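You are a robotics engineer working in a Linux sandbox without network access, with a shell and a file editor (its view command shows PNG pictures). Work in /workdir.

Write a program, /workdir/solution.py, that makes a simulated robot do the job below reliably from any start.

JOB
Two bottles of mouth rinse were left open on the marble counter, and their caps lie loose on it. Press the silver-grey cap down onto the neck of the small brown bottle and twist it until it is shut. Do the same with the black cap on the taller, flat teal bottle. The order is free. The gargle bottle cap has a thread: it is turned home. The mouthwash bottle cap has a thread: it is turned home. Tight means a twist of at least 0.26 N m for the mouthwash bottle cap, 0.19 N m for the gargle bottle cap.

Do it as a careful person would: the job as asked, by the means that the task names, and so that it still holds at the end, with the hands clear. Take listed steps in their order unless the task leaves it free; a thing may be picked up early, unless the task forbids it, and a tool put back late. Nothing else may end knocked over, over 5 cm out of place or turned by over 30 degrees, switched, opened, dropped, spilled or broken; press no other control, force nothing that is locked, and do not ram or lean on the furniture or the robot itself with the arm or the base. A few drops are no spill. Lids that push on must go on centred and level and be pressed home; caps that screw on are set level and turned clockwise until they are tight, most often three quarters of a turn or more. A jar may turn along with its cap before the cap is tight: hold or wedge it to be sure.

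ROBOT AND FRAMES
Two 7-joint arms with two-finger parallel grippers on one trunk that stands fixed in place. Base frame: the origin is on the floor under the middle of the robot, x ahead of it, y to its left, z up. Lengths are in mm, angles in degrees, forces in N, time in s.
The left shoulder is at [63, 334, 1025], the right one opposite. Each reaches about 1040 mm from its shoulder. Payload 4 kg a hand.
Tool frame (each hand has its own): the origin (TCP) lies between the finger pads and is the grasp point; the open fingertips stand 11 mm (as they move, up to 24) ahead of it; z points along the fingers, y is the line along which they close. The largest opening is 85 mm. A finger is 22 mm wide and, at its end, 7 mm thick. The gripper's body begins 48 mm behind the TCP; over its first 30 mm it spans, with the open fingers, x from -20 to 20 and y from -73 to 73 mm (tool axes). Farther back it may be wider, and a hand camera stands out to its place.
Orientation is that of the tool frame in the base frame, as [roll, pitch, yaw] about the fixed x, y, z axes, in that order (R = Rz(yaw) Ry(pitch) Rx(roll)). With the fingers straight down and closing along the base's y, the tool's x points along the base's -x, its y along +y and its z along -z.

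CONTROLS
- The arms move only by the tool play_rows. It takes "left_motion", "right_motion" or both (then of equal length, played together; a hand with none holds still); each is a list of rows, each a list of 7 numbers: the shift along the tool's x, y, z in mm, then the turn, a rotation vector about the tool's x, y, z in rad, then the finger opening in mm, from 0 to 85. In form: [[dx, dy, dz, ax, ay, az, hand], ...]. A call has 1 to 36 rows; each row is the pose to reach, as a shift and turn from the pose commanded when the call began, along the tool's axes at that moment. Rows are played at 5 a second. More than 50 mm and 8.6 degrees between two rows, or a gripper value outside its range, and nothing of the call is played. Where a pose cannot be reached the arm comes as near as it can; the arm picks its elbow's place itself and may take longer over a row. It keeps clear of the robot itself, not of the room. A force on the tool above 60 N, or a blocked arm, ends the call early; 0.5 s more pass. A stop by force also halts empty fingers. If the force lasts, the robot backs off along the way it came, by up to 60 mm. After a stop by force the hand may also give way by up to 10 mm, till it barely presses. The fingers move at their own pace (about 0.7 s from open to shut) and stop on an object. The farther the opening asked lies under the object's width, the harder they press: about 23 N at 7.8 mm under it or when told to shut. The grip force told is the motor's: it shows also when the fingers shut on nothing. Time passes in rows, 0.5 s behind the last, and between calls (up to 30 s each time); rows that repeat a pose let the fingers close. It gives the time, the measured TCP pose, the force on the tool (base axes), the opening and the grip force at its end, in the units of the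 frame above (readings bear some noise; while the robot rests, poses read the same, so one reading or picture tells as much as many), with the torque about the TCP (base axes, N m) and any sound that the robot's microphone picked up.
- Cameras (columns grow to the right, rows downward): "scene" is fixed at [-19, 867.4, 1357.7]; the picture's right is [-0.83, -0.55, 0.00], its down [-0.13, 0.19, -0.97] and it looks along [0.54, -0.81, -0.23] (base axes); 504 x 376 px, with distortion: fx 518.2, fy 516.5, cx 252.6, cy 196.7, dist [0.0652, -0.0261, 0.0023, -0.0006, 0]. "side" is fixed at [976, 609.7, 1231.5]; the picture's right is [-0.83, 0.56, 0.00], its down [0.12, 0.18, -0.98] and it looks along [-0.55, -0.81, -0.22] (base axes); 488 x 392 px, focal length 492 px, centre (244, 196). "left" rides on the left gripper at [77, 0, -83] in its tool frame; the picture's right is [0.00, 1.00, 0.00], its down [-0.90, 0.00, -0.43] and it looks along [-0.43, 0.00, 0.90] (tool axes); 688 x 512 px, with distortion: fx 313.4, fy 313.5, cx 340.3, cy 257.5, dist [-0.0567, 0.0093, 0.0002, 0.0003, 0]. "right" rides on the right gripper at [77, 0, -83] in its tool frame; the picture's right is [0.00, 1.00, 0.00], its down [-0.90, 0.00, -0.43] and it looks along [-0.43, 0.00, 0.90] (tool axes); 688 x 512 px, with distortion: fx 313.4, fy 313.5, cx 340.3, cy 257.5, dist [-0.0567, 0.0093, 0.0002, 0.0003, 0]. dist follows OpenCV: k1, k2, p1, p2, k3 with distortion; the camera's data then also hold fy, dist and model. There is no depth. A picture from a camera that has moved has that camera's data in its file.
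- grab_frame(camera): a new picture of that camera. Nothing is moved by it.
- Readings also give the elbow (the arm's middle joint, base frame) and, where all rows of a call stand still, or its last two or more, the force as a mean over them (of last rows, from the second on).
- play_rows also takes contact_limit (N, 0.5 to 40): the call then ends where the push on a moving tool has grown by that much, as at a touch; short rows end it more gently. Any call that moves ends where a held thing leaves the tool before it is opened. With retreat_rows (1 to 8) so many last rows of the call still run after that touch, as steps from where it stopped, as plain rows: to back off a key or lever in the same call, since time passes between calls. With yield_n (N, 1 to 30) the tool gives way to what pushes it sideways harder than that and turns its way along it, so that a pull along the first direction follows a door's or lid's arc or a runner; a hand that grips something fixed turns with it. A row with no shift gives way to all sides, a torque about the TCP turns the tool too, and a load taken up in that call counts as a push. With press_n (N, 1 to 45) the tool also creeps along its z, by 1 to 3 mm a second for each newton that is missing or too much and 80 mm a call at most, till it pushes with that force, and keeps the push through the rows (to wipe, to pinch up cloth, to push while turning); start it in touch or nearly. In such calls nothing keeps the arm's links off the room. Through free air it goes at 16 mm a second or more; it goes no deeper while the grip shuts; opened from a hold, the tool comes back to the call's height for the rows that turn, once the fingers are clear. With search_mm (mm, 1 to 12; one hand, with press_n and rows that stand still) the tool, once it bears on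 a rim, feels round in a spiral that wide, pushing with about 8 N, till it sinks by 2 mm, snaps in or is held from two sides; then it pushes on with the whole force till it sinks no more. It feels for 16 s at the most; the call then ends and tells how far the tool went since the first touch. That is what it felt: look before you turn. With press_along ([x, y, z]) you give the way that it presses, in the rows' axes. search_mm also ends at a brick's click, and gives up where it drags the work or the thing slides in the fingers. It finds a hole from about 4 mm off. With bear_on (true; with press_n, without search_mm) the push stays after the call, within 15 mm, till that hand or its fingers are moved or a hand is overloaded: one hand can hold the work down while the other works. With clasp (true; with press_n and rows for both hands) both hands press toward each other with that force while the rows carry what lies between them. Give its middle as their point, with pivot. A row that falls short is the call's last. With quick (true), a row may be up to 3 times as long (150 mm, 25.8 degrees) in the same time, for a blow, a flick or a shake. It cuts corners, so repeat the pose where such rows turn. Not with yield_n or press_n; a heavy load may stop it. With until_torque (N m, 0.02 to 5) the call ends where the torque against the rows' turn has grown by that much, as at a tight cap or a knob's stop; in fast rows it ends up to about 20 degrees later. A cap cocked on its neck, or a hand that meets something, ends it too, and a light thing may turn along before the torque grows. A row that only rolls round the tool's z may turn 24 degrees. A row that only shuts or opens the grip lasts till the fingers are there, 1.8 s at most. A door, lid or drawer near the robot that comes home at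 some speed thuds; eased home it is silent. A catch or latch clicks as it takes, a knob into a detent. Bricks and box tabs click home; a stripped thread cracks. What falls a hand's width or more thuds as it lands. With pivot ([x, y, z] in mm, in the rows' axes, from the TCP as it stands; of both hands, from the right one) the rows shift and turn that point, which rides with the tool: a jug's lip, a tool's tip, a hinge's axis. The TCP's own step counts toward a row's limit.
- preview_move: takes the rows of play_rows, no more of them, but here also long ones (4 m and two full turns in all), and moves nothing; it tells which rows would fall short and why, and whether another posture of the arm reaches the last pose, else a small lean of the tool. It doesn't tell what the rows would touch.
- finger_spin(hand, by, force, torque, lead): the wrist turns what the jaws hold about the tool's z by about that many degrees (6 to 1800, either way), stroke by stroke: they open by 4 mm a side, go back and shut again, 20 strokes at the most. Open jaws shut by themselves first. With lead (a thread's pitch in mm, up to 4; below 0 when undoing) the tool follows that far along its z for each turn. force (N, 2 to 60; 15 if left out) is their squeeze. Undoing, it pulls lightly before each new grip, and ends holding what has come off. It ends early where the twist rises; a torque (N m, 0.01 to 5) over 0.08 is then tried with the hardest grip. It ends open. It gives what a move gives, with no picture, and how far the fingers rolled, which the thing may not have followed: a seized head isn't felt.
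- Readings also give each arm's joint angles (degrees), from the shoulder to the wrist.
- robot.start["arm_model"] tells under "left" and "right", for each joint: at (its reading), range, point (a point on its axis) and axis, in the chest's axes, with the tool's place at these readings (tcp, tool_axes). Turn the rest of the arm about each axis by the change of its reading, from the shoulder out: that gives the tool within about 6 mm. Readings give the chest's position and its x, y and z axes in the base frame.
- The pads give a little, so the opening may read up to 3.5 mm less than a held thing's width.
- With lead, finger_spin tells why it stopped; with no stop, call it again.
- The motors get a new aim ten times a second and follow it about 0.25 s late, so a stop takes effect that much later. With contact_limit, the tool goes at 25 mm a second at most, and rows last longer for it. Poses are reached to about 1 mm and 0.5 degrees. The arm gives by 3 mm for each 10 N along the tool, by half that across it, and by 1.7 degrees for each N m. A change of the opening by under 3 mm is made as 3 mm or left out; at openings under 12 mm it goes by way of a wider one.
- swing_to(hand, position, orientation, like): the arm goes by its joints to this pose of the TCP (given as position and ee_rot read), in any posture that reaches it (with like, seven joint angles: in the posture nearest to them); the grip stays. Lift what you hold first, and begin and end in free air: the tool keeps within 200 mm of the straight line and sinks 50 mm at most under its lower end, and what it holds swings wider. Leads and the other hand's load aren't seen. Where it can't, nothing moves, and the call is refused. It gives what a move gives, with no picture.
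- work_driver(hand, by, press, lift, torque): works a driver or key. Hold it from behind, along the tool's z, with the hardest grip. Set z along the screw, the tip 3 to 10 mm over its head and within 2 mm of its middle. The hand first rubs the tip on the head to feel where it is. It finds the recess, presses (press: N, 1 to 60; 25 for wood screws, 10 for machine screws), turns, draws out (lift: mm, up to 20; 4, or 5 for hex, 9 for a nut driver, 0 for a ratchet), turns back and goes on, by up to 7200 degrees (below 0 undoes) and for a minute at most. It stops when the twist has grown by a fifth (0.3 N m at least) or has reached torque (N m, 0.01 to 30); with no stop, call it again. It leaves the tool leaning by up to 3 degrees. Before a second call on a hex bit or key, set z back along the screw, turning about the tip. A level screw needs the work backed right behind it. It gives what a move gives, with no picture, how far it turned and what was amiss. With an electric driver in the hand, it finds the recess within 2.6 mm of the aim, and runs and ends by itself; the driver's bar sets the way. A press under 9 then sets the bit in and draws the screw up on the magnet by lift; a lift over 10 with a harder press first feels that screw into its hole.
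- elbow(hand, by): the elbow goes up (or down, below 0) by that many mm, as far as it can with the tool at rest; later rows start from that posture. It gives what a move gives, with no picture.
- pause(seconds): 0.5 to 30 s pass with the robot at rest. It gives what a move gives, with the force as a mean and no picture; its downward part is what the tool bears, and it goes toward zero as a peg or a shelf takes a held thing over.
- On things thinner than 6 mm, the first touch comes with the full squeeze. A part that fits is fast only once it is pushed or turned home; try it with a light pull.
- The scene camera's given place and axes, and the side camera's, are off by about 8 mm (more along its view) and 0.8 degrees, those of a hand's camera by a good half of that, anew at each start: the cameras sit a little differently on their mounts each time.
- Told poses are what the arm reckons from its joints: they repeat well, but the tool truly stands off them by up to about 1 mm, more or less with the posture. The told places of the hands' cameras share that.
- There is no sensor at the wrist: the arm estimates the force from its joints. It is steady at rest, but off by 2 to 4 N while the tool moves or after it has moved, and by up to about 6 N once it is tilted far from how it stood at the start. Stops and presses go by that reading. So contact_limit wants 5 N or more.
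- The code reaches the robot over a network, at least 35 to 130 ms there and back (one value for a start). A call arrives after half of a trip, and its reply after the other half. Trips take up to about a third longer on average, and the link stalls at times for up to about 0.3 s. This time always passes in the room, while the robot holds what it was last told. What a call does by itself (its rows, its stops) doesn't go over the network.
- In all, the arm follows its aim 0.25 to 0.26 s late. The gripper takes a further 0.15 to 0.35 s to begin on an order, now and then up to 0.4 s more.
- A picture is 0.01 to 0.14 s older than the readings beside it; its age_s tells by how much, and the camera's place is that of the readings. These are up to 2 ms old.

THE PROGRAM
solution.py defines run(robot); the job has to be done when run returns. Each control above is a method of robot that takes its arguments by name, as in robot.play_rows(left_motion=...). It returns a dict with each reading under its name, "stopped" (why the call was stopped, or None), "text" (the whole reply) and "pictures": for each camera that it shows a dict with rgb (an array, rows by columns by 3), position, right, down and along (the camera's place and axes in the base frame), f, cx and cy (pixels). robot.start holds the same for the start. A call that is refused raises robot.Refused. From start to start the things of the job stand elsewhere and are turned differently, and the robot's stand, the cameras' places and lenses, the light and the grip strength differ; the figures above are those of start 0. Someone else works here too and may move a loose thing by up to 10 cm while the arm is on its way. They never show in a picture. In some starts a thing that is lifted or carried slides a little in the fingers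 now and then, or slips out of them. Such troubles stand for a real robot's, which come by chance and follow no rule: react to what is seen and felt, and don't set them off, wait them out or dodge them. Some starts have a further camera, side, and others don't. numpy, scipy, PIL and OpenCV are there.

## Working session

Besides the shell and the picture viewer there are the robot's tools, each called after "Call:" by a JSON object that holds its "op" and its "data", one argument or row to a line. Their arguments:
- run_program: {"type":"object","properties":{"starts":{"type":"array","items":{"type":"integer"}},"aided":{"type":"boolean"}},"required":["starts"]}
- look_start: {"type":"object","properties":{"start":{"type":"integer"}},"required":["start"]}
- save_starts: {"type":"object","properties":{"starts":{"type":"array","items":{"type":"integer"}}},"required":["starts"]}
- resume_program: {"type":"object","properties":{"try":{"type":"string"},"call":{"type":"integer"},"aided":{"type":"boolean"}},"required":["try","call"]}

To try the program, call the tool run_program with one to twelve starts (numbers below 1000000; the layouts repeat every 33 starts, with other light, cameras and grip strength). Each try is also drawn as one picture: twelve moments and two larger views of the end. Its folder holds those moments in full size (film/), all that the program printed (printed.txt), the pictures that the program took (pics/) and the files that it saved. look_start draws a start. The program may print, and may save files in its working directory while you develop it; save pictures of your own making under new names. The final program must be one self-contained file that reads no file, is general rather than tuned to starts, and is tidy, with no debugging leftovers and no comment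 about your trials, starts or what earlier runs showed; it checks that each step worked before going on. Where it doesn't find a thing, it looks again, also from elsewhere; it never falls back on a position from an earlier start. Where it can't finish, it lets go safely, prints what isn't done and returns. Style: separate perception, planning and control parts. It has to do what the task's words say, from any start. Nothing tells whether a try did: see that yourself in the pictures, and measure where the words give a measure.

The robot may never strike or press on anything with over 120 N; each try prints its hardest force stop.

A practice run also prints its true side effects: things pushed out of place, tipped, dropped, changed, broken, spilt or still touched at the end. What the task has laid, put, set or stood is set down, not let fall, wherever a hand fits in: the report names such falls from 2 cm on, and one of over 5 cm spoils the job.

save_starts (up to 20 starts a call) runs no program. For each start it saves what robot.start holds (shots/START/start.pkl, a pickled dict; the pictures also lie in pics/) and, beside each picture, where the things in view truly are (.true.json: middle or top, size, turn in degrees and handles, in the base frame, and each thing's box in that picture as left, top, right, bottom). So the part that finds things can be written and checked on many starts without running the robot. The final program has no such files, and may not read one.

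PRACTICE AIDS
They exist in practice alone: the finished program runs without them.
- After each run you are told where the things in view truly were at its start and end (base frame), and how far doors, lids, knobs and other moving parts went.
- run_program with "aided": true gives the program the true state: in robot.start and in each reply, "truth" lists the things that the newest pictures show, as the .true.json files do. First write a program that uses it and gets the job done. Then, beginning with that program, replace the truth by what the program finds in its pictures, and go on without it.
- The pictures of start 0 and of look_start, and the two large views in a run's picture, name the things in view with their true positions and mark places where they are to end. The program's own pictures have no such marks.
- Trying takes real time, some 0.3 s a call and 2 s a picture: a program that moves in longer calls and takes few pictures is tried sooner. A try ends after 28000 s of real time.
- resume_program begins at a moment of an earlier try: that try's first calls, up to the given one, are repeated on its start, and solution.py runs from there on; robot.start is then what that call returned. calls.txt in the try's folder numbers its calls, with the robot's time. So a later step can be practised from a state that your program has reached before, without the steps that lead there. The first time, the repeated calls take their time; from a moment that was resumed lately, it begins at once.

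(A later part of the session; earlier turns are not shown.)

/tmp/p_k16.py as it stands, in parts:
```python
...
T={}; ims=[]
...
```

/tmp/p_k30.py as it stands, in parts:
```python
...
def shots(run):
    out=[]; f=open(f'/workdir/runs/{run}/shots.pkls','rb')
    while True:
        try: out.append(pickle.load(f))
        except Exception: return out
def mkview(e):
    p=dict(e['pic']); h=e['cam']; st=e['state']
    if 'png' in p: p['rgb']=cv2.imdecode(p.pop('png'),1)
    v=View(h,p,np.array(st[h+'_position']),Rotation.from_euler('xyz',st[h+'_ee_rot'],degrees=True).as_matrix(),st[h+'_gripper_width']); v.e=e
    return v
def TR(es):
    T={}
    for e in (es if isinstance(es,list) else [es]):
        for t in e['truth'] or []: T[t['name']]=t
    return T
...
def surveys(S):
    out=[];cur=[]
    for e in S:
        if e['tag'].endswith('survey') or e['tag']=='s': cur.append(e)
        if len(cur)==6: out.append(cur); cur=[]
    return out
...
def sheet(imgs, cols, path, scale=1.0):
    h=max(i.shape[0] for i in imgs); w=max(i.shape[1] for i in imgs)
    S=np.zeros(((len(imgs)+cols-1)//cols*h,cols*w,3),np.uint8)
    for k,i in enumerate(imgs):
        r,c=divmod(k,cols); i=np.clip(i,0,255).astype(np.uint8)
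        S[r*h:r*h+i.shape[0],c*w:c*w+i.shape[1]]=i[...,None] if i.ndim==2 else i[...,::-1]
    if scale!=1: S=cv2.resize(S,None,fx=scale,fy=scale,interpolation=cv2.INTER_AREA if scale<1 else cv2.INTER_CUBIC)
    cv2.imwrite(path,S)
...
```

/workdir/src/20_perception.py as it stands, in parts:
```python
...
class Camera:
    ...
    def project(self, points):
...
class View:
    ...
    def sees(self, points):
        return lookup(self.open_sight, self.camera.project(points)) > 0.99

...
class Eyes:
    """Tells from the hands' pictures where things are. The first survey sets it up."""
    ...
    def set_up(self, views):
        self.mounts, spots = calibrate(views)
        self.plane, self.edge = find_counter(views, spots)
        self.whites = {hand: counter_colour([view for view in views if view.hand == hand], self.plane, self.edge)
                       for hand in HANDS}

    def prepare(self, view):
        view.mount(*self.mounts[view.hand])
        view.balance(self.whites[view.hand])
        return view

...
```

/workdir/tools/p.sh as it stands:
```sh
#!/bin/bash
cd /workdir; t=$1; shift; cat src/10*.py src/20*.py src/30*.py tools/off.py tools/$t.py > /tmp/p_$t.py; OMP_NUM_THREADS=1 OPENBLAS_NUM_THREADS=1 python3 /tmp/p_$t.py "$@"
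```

Call:
{"op": "run_program", "data": {
  "starts": [76,83,66,49,36,47],
  "aided": true
}}

```text
start 76: the program ran to its end; ended at 406 s after 210 calls; force stops 0; side effects: mouthwash/cap tipped; picture: runs/032_start76/film.png
truly, at the start (base frame, mm): gargle bottle middle [767.0, 98.0, 904.0], turned 168.0 degrees; mouthwash bottle middle [716.0, -35.0, 945.0], turned -62.0 degrees; gargle bottle cap middle [660.0, 170.0, 860.0], turned 180.0 degrees; mouthwash bottle cap middle [650.0, -170.0, 860.0], turned 180.0 degrees; heated roller middle [750.0, 225.0, 881.0], turned -180.0 degrees
truly, at the end (base frame, mm): gargle bottle middle [767.0, 98.0, 904.0], turned 168.0 degrees; mouthwash bottle middle [716.0, -35.0, 945.0], turned -62.0 degrees; developer bottle pump middle [695.0, -415.0, 1044.0], slid to -0.0 (shut 0.0, open 12.0); developer bottle middle [700.0, -415.0, 934.0], turned -90.0 degrees; gargling cup middle [690.0, -575.0, 895.0], turned -180.0 degrees; mouthwash bottle cap middle [616.0, -279.0, 867.0], turned 93.0 degrees; face towel middle [712.0, 403.0, 853.0], its own corners [[613.0, 507.0, 853.0], [607.0, 309.0, 853.0], [806.0, 303.0, 853.0], [812.0, 500.0, 853.0]], 100% lying open
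truly, parts that move: developer bottle pump slides from 0 (shut) to 12 (open) mm: -0 at the start, -0 to -0 on the way, -0 at the end; roller case button slides from 0 (shut) to 2 (open) mm: -0 at the start, -0 to -0 on the way, -0 at the end; roller case lid turns from 0 (shut) to 100 (open) degrees: -0 at the start, -0 to -0 on the way, -0 at the end; facial steamer switch turns from -7 (shut) to 7 (open) degrees: -7 at the start, -7 to -7 on the way, -7 at the end; wax warmer dial turns from 0 (shut) to 180 (open) degrees: 0 at the start, 0 to 0 on the way, 0 at the end; straightener arm turns from 0 (shut) to 9 (open) degrees: 9 at the start, 9 to 9 on the way, 9 at the end; straightener heat switch slides from 0 (shut) to 20 (open) mm: 0 at the start, 0 to 0 on the way, 0 at the end; kettle lid turns from 0 (shut) to 82 (open) degrees: -0 at the start, -0 to -0 on the way, -0 at the end
SLIP g 1 h 18 (array([ -0.8,   2.8, 860. ]), 0)
SLIP g 5 h 111 (array([ 10.9, -12.1, 860. ]), 0)
SLIP m 0 h 193 (array([  0.6,   0.9, 867. ]), 90)
the mouthwash bottle cap doesn't show
the mouthwash bottle cap doesn't show

start 83: the program ran to its end; ended at 762 s after 398 calls; force stops 0; side effects: none; picture: runs/032_start83/film.png
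truly, at the start (base frame, mm): gargle bottle middle [810.0, 64.0, 904.0], turned 102.0 degrees; mouthwash bottle middle [769.0, -140.0, 945.0], turned 142.0 degrees; developer bottle pump middle [744.0, -465.0, 1044.0], slid to -0.0 (shut 0.0, open 12.0); mouthwash bottle cap middle [700.0, -220.0, 860.0], turned 180.0 degrees
truly, at the end (base frame, mm): gargle bottle middle [810.0, 64.0, 904.0], turned 102.0 degrees; mouthwash bottle middle [768.0, -139.0, 945.0], turned 140.0 degrees; developer bottle pump middle [744.0, -465.0, 1044.0], slid to -0.0 (shut 0.0, open 12.0); developer bottle middle [750.0, -465.0, 934.0], turned -90.0 degrees; mouthwash bottle cap middle [669.0, -293.0, 860.0], turned 169.0 degrees
truly, parts that move: developer bottle pump slides from 0 (shut) to 12 (open) mm: -0 at the start, -0 to -0 on the way, -0 at the end; roller case button slides from 0 (shut) to 2 (open) mm: -0 at the start, -0 to -0 on the way, -0 at the end; roller case lid turns from 0 (shut) to 100 (open) degrees: -0 at the start, -0 to -0 on the way, -0 at the end; wax warmer dial turns from 0 (shut) to 180 (open) degrees: 0 at the start, 0 to 0 on the way, 0 at the end; towel warmer button slides from 0 (shut) to 2 (open) mm: -0 at the start, -0 to -0 on the way, -0 at the end; straightener arm turns from 0 (shut) to 9 (open) degrees: 9 at the start, 9 to 9 on the way, 9 at the end; facial steamer switch turns from -7 (shut) to 7 (open) degrees: -7 at the start, -7 to -7 on the way, -7 at the end; straightener heat switch slides from 0 (shut) to 20 (open) mm: 0 at the start, 0 to 0 on the way, 0 at the end
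SLIP m 1 h 18 (array([  3. ,  -6.1, 860. ]), 0)
SLIP m 2 h 18 (array([  1.8,  -3.2, 860. ]), 0)
SLIP m 5 h 193 (array([  3.5,  -9.5, 860. ]), 0)
CARRY 0 calls 14 foot z 867.0 tilt 1 off [ 0.3 -1.1] dz -0.7
CARRY 1 calls 4 foot z 874.0 tilt 1 off [ 0.5 -0.1] dz -0.5
CARRY 2 calls 4 foot z 858.0 tilt 0 off [-0.7  0.2] dz -0.8
CARRY 3 calls 4 foot z 875.0 tilt 0 off [-0.2 -1.1] dz -0.4
CARRY 4 calls 4 foot z 866.0 tilt 0 off [-0.8 -0.7] dz -0.8
CARRY 5 calls 4 foot z 860.0 tilt 0 off [ 0.  -1.1] dz 1.4
CARRY 6 calls 4 foot z 850.0 tilt 1 off [ 1.7 -1.9] dz 4.0
CARRY 7 calls 14 foot z 877.0 tilt 1 off [-1.8 -1. ] dz -0.5

start 66: the program ran to its end; ended at 777 s after 402 calls; force stops 0; side effects: none; picture: runs/032_start66/film.png
truly, at the start (base frame, mm): gargle bottle middle [781.0, 68.0, 904.0], turned 112.0 degrees; mouthwash bottle middle [781.0, -56.0, 945.0], turned -97.0 degrees
truly, at the end (base frame, mm): gargle bottle middle [781.0, 68.0, 904.0], turned 112.0 degrees; mouthwash bottle middle [782.0, -60.0, 945.0], turned -84.0 degrees; developer bottle pump middle [745.0, -415.0, 1044.0], slid to -0.0 (shut 0.0, open 12.0); developer bottle middle [750.0, -415.0, 934.0], turned -90.0 degrees; gargling cup middle [740.0, -575.0, 895.0], turned 180.0 degrees
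truly, parts that move: developer bottle pump slides from 0 (shut) to 12 (open) mm: -0 at the start, -0 to -0 on the way, -0 at the end; roller case button slides from 0 (shut) to 2 (open) mm: -0 at the start, -0 to -0 on the way, -0 at the end; roller case lid turns from 0 (shut) to 100 (open) degrees: -0 at the start, -0 to -0 on the way, -0 at the end; wax warmer dial turns from 0 (shut) to 180 (open) degrees: 0 at the start, 0 to 0 on the way, 0 at the end; straightener arm turns from 0 (shut) to 9 (open) degrees: 9 at the start, 9 to 9 on the way, 9 at the end; facial steamer switch turns from -7 (shut) to 7 (open) degrees: -7 at the start, -7 to -7 on the way, -7 at the end; kettle lid turns from 0 (shut) to 82 (open) degrees: -0 at the start, -0 to -0 on the way, -0 at the end; straightener heat switch slides from 0 (shut) to 20 (open) mm: 0 at the start, 0 to 0 on the way, 0 at the end
SLIP g 2 h 17 (array([ -8.6,   5.6, 860. ]), 0)
SLIP g 4 h 34 (array([ -7.4,  13.3, 860. ]), 0)
SLIP m 2 h 90 (array([-29.5, -10. , 860. ]), 0)
CARRY 0 calls 4 foot z 872.0 tilt 1 off [ 0.8 -1.3] dz -0.9
CARRY 1 calls 4 foot z 850.0 tilt 0 off [ 0.1 -0.4] dz -0.2
CARRY 2 calls 4 foot z 873.0 tilt 1 off [-2.1 -1.2] dz -0.1
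CARRY 3 calls 4 foot z 850.0 tilt 0 off [0.2 1.6] dz 0.6
CARRY 4 calls 4 foot z 872.0 tilt 0 off [-1.2 -0.6] dz -0.9
CARRY 5 calls 4 foot z 872.0 tilt 0 off [-0.2 -0.3] dz -0.3
CARRY 6 calls 14 foot z 873.0 tilt 0 off [-1.  -1.1] dz 0.8
CARRY 7 calls 14 foot z 872.0 tilt 0 off [ 0.1 -0.6] dz 0.7

start 49: the program ran to its end; ended at 625 s after 313 calls; force stops 0; side effects: gargle/cap tipped; picture: runs/032_start49/film.png
truly, at the start (base frame, mm): gargle bottle middle [749.0, 12.0, 904.0], turned -79.0 degrees; mouthwash bottle middle [760.0, -146.0, 945.0], turned -86.0 degrees; gargle bottle cap middle [660.0, 120.0, 860.0], turned 180.0 degrees; heated roller middle [750.0, 175.0, 881.0], turned 180.0 degrees
truly, at the end (base frame, mm): gargle bottle middle [749.0, 12.0, 904.0], turned -79.0 degrees; mouthwash bottle middle [754.0, -145.0, 945.0], turned -83.0 degrees; developer bottle pump middle [694.0, -465.0, 1044.0], slid to -0.0 (shut 0.0, open 12.0); developer bottle middle [700.0, -465.0, 934.0], turned -90.0 degrees; gargling cup middle [690.0, -625.0, 895.0], turned 180.0 degrees; mouthwash bottle cap middle [627.0, -243.0, 860.0], turned 171.0 degrees
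truly, parts that move: developer bottle pump slides from 0 (shut) to 12 (open) mm: -0 at the start, -0 to -0 on the way, -0 at the end; roller case button slides from 0 (shut) to 2 (open) mm: -0 at the start, -0 to -0 on the way, -0 at the end; roller case lid turns from 0 (shut) to 100 (open) degrees: -0 at the start, -0 to -0 on the way, -0 at the end; wax warmer dial turns from 0 (shut) to 180 (open) degrees: 0 at the start, 0 to 0 on the way, 0 at the end; straightener arm turns from 0 (shut) to 9 (open) degrees: 9 at the start, 9 to 9 on the way, 9 at the end; facial steamer switch turns from -7 (shut) to 7 (open) degrees: -7 at the start, -7 to -7 on the way, -7 at the end; straightener heat switch slides from 0 (shut) to 20 (open) mm: 0 at the start, 0 to 0 on the way, 0 at the end; kettle lid turns from 0 (shut) to 82 (open) degrees: -0 at the start, -0 to -0 on the way, -0 at the end
SLIP g 2 h 114 (array([-13.8,  20.2, 867. ]), 90)
SLIP m 1 h 86 (array([  0.,   5., 860.]), 0)
SLIP m 3 h 60 (array([ -4.2,  11.8, 860. ]), 0)
CARRY 0 calls 4 foot z 850.0 tilt 1 off [0.2 0.4] dz 2.9
CARRY 1 calls 4 foot z 854.0 tilt 1 off [-1.1  2.7] dz 1.2
CARRY 2 calls 4 foot z 876.0 tilt 1 off [-1.7 -1.1] dz -1.1
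CARRY 3 calls 4 foot z 850.0 tilt 0 off [-0.5 -0.7] dz 0.9
CARRY 4 calls 4 foot z 872.0 tilt 1 off [0.3 0.5] dz 0.2
CARRY 5 calls 4 foot z 879.0 tilt 0 off [-0.6  0.7] dz 0.3
CARRY 6 calls 4 foot z 850.0 tilt 1 off [ 2.4 -0.2] dz 2.5
CARRY 7 calls 4 foot z 848.0 tilt 13 off [-5.3 23.4] dz 1.9

start 36: the program ran to its end; ended at 691 s after 355 calls; force stops 0; side effects: gargle/cap tipped; picture: runs/032_start36/film.png
truly, at the start (base frame, mm): gargle bottle middle [787.0, 106.0, 904.0], turned 69.0 degrees; mouthwash bottle middle [773.0, -53.0, 945.0], turned 105.0 degrees; mouthwash bottle cap middle [650.0, -170.0, 860.0], turned 180.0 degrees
truly, at the end (base frame, mm): gargle bottle middle [787.0, 106.0, 904.0], turned 69.0 degrees; mouthwash bottle middle [775.0, -54.0, 945.0], turned 114.0 degrees; developer bottle pump middle [695.0, -415.0, 1044.0], slid to -0.0 (shut 0.0, open 12.0); developer bottle middle [700.0, -415.0, 934.0], turned -90.0 degrees; gargling cup middle [690.0, -575.0, 895.0], turned 180.0 degrees; mouthwash bottle cap middle [615.0, -246.0, 860.0], turned -141.0 degrees; face towel middle [712.0, 403.0, 853.0], its own corners [[613.0, 506.0, 853.0], [607.0, 309.0, 853.0], [806.0, 302.0, 853.0], [812.0, 500.0, 853.0]], 100% lying open
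truly, parts that move: developer bottle pump slides from 0 (shut) to 12 (open) mm: -0 at the start, -0 to -0 on the way, -0 at the end; roller case button slides from 0 (shut) to 2 (open) mm: -0 at the start, -0 to -0 on the way, -0 at the end; roller case lid turns from 0 (shut) to 100 (open) degrees: -0 at the start, -0 to -0 on the way, -0 at the end; facial steamer switch turns from -7 (shut) to 7 (open) degrees: -7 at the start, -7 to -7 on the way, -7 at the end; wax warmer dial turns from 0 (shut) to 180 (open) degrees: 0 at the start, 0 to 0 on the way, 0 at the end; straightener arm turns from 0 (shut) to 9 (open) degrees: 9 at the start, 9 to 9 on the way, 9 at the end; kettle lid turns from 0 (shut) to 82 (open) degrees: -0 at the start, -0 to -0 on the way, -0 at the end; kettle switch turns from 0 (shut) to 14 (open) degrees: 0 at the start, 0 to 0 on the way, 0 at the end
SLIP g 0 h 52 (array([ 26.2,  -8. , 860. ]), 0)
SLIP g 4 h 59 (array([  1.9,  11.5, 867. ]), 90)
SLIP m 2 h 194 (array([  0.9,  24. , 860. ]), 0)
CARRY 0 calls 4 foot z 874.0 tilt 0 off [ 0.6 -0.9] dz -0.1
CARRY 1 calls 4 foot z 874.0 tilt 1 off [-0.5 -0.9] dz -0.3
CARRY 2 calls 14 foot z 876.0 tilt 0 off [ 0.8 -0.2] dz -0.0
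CARRY 3 calls 4 foot z 874.0 tilt 0 off [0.1 0.7] dz -0.9
CARRY 4 calls 4 foot z 876.0 tilt 0 off [-0.3 -0.1] dz 0.2
CARRY 5 calls 14 foot z 877.0 tilt 0 off [ 0.  -0.8] dz 0.1
CARRY 6 calls 4 foot z 872.0 tilt 1 off [-1.9  2.2] dz 0.6
CARRY 7 calls 4 foot z 876.0 tilt 1 off [0.4 0.5] dz 0.1

start 47: the program ran to its end; ended at 798 s after 415 calls; force stops 0; side effects: gargle/cap tipped; picture: runs/032_start47/film.png
truly, at the start (base frame, mm): gargle bottle middle [815.0, 71.0, 904.0], turned -70.0 degrees; mouthwash bottle middle [786.0, -118.0, 945.0], turned 67.0 degrees
truly, at the end (base frame, mm): gargle bottle middle [815.0, 71.0, 904.0], turned -70.0 degrees; mouthwash bottle middle [787.0, -118.0, 945.0], turned 46.0 degrees; developer bottle pump middle [745.0, -415.0, 1044.0], slid to -0.0 (shut 0.0, open 12.0); developer bottle middle [750.0, -415.0, 934.0], turned -90.0 degrees; gargling cup middle [740.0, -575.0, 895.0], turned -180.0 degrees
truly, parts that move: developer bottle pump slides from 0 (shut) to 12 (open) mm: -0 at the start, -0 to -0 on the way, -0 at the end; roller case button slides from 0 (shut) to 2 (open) mm: -0 at the start, -0 to -0 on the way, -0 at the end; roller case lid turns from 0 (shut) to 100 (open) degrees: -0 at the start, -0 to -0 on the way, -0 at the end; wax warmer dial turns from 0 (shut) to 180 (open) degrees: 0 at the start, 0 to 0 on the way, 0 at the end; straightener arm turns from 0 (shut) to 9 (open) degrees: 9 at the start, 9 to 9 on the way, 9 at the end; facial steamer switch turns from -7 (shut) to 7 (open) degrees: -7 at the start, -7 to -7 on the way, -7 at the end; kettle lid turns from 0 (shut) to 82 (open) degrees: -0 at the start, -0 to -0 on the way, -0 at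 the end; straightener heat switch slides from 0 (shut) to 20 (open) mm: 0 at the start, 0 to 0 on the way, 0 at the end
SLIP g 0 h 113 (array([ 44.2, -47.2, 860. ]), 180)
SLIP m 0 h 68 (array([  0. ,  -4.9, 860. ]), 0)
SLIP m 2 h 86 (array([  7. ,   2.8, 860. ]), 0)
SLIP m 3 h 72 (array([  6. ,   8.4, 860. ]), 0)
SLIP m 4 h 43 (array([ -5.1,   1.2, 860. ]), 0)
CARRY 0 calls 4 foot z 852.0 tilt 3 off [-0.5  2.4] dz 0.3
CARRY 1 calls 14 foot z 850.0 tilt 0 off [1.1 2.2] dz 2.1
CARRY 2 calls 4 foot z 875.0 tilt 0 off [-1.2  0.5] dz -0.6
CARRY 3 calls 4 foot z 876.0 tilt 0 off [-1.3  0.2] dz -0.1
CARRY 4 calls 4 foot z 850.0 tilt 0 off [ 0.6 -0.6] dz 1.8
CARRY 5 calls 4 foot z 854.0 tilt 0 off [0.7 1.1] dz -0.2
CARRY 6 calls 4 foot z 876.0 tilt 0 off [-0.7  0.8] dz -0.4
CARRY 7 calls 4 foot z 877.0 tilt 1 off [0.  0.6] dz -0.2
```

```bash
cd /workdir; for s in 83 66 36 47; do grep -E -A1 "haul . \{.*stopped" runs/032_start$s/log.txt | sed -E 's/Mz [^ ]+ [^ ]+ oy [^ ]+//; s/j \[[^]]*\]//' | cut -c1-190; done; grep -n 'SLIP' runs/032_start{76,49,36}/log.txt | cut -c1-100; for s in 76 49 36; do grep -E 'survey PIC' runs/032_start$s/log.txt | sed -n '7p;12p' | cut -c1-150; done
```

```text
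283 546s carry/haul l {'contact_limit': 10.0} p [ 762.1 -135.2 1000.9] F [ 2.1 -1.6  0.8]  w 42.9  ["stopped in row 4 (left hand): the force on the tool changed by as much as was asked; the 
285 550s carry/haul/set_down l {'contact_limit': 10.0} p [ 761.4 -135.8 1000.2] F [ 1.2 -2.   1.4]  w 42.2  ["stopped in row 8 (left hand): the force on the tool changed by as much as was as
--
369 710s carry/haul l {'contact_limit': 10.0} p [ 698.9 -157.2 1012.5] F [ 2.2 -0.3  0. ]  w 42.6  ["stopped in row 6 (left hand): the force on the tool changed by as much as was asked; the 
371 713s carry/haul/set_down l {'contact_limit': 10.0} p [ 698.1 -158.  1012.2] F [ 1.5 -2.2 -0.2]  w 42.6  ["stopped in row 8 (left hand): the force on the tool changed by as much as was as
353 692s carry/haul l {'contact_limit': 10.0} p [ 741.6  -74.6 1021.6] F [-1.7 -3.1 -0.4]  w 42.1  ["stopped in row 18 (left hand): the force on the tool changed by as much as was asked; the
355 695s carry/haul/set_down l {'contact_limit': 10.0} p [ 742.3  -73.5 1021.6] F [-0.5 -2.  -4. ]  w 42.1  ["stopped in row 6 (left hand): the force on the tool changed by as much as was as
--
373 727s carry/haul l {'contact_limit': 10.0} p [ 769.8  -52.7 1024.8] F [ 0.2  2.  -1.6]  w 43.2  ["stopped in row 20 (left hand): the force on the tool changed by as much as was asked; the
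375 731s carry/haul/set_down l {'contact_limit': 10.0} p [ 769.8  -53.5 1025.1] F [-1.8  0.9 -1. ]  w 42.9  ["stopped in row 7 (left hand): the force on the tool changed by as much as was as
265 520s carry/haul l {'contact_limit': 10.0} p [ 723.3  -66.  1012.8] F [ 2.4 -0.1 -2.2]  w 42.2  ["stopped in row 7 (left hand): the force on the tool changed by as much as was asked; the 
267 523s carry/haul/set_down l {'contact_limit': 10.0} p [ 724.4  -65.  1012.6] F [ 3.8  0.8 -3. ]  w 42.2  ["stopped in row 6 (left hand): the force on the tool changed by as much as was as
--
306 598s carry/haul l {'contact_limit': 10.0} p [ 668.3  -92.1 1012.2] F [ 4.8  2.4 -3.1]  w 42.2  ["stopped in row 7 (left hand): the force on the tool changed by as much as was asked; the 
308 602s carry/haul/set_down l {'contact_limit': 10.0} p [ 667.3  -93.7 1012.4] F [ 2.6  1.1 -2.1]  w 42.2  ["stopped in row 6 (left hand): the force on the tool changed by as much as was as
325 623s carry/haul r {'contact_limit': 10.0} p [ 774.4 -126.8 1024.5] F [-1.3  0.5  0.3]  w 42.0  ["stopped in row 14 (right hand): the force on the tool changed by as much as was asked; th
327 626s carry/haul/set_down r {'contact_limit': 10.0} p [ 774.2 -125.9 1024.4] F [-0.3 -0.8 -1.1]  w 42.0  ["stopped in row 7 (right hand): the force on the tool changed by as much as was a
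runs/032_start76/log.txt:48:>>> SLIP g 1 h 18 (array([ -0.8,   2.8, 860. ]), 0)
runs/032_start76/log.txt:101:>>> SLIP g 5 h 111 (array([ 10.9, -12.1, 860. ]), 0)
runs/032_start76/log.txt:153:>>> SLIP m 0 h 193 (array([  0.6,   0.9, 867. ]), 90)
runs/032_start49/log.txt:57:>>> SLIP g 2 h 114 (array([-13.8,  20.2, 867. ]), 90)
runs/032_start49/log.txt:90:>>> SLIP m 1 h 86 (array([  0.,   5., 860.]), 0)
runs/032_start49/log.txt:123:>>> SLIP m 3 h 60 (array([ -4.2,  11.8, 860. ]), 0)
runs/032_start36/log.txt:39:>>> SLIP g 0 h 52 (array([ 26.2,  -8. , 860. ]), 0)
runs/032_start36/log.txt:93:>>> SLIP g 4 h 59 (array([  1.9,  11.5, 867. ]), 90)
runs/032_start36/log.txt:136:>>> SLIP m 2 h 194 (array([  0.9,  24. , 860. ]), 0)
169 survey PIC left g[767,98,904]y168t0 m[716,-35,945]y-62t0 gC[626,220,860]y175t0 mC[616,-279,867]y93t90
185 survey PIC right g[767,98,904]y168t0 m[716,-35,945]y-62t0 mC[616,-279,867]y93t90
184 survey PIC left g[749,12,904]y-79t0 m[760,-146,945]y-86t0 gC[601,206,867]y77t90 mC[627,-243,860]y171t0
200 survey PIC right g[749,12,904]y-79t0 m[760,-146,945]y-86t0 mC[627,-243,860]y171t0
209 survey PIC left g[787,106,904]y69t0 m[773,-53,945]y105t0 gC[645,224,867]y80t90 mC[615,-246,860]y-141t0
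225 survey PIC right g[787,106,904]y69t0 m[773,-53,945]y105t0 mC[615,-246,860]y-141t0
```

```bash
cd /workdir; cat > tools/k31.py <<'E'
ims=[]
for run,name,n0 in (('032_start76','mouthwash bottle cap',160),('032_start49','gargle bottle cap',180),('032_start36','gargle bottle cap',200)):
    S=shots(run); E=Eyes(); E.set_up([mkview(e) for e in surveys(S)[0]])
    sv=surveys(S)[1]; T=TR(sv); t=T[name]; print(t)
    for e in sv:
        v=E.prepare(mkview(e)); c=np.array(t['centre'],float)
        if not v.sees(c[None])[0]: continue
        p=v.camera.project(c[None])[0]; s=v.camera.focal[0]/np.linalg.norm(c-v.camera.position)*45
        M=np.array([[300/(2*s),0,150-p[0]*300/(2*s)],[0,300/(2*s),150-p[1]*300/(2*s)]])
        ims.append(cv2.warpAffine(v.rgb,M,(300,300),flags=cv2.INTER_CUBIC)); print(run,e['n'],e['cam'],round(s))
sheet(ims,5,'/workdir/view/a.png')
E
tools/p.sh k31
```

```text
{'name': 'mouthwash bottle cap', 'centre': [616.0, -279.0, 867.0], 'size': [34.0, 33.0, 20.0], 'yaw': 93.0, 'tilt': 90, 'foot_top_z': [848.0, 886.0]}
032_start76 169 left 24
032_start76 172 left 26
032_start76 175 left 21
032_start76 182 right 33
032_start76 185 right 35
{'name': 'gargle bottle cap', 'centre': [601.0, 206.0, 867.0], 'size': [34.0, 33.0, 20.0], 'yaw': 77.0, 'tilt': 90, 'foot_top_z': [850.0, 884.0]}
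032_start49 184 left 36
032_start49 187 left 35
032_start49 190 left 35
032_start49 194 right 27
032_start49 197 right 28
032_start49 200 right 22
{'name': 'gargle bottle cap', 'centre': [645.0, 224.0, 867.0], 'size': [34.0, 33.0, 20.0], 'yaw': 80.0, 'tilt': 90, 'foot_top_z': [844.0, 890.0]}
032_start36 209 left 35
032_start36 212 left 35
032_start36 215 left 35
032_start36 219 right 25
032_start36 222 right 27
032_start36 225 right 22
```

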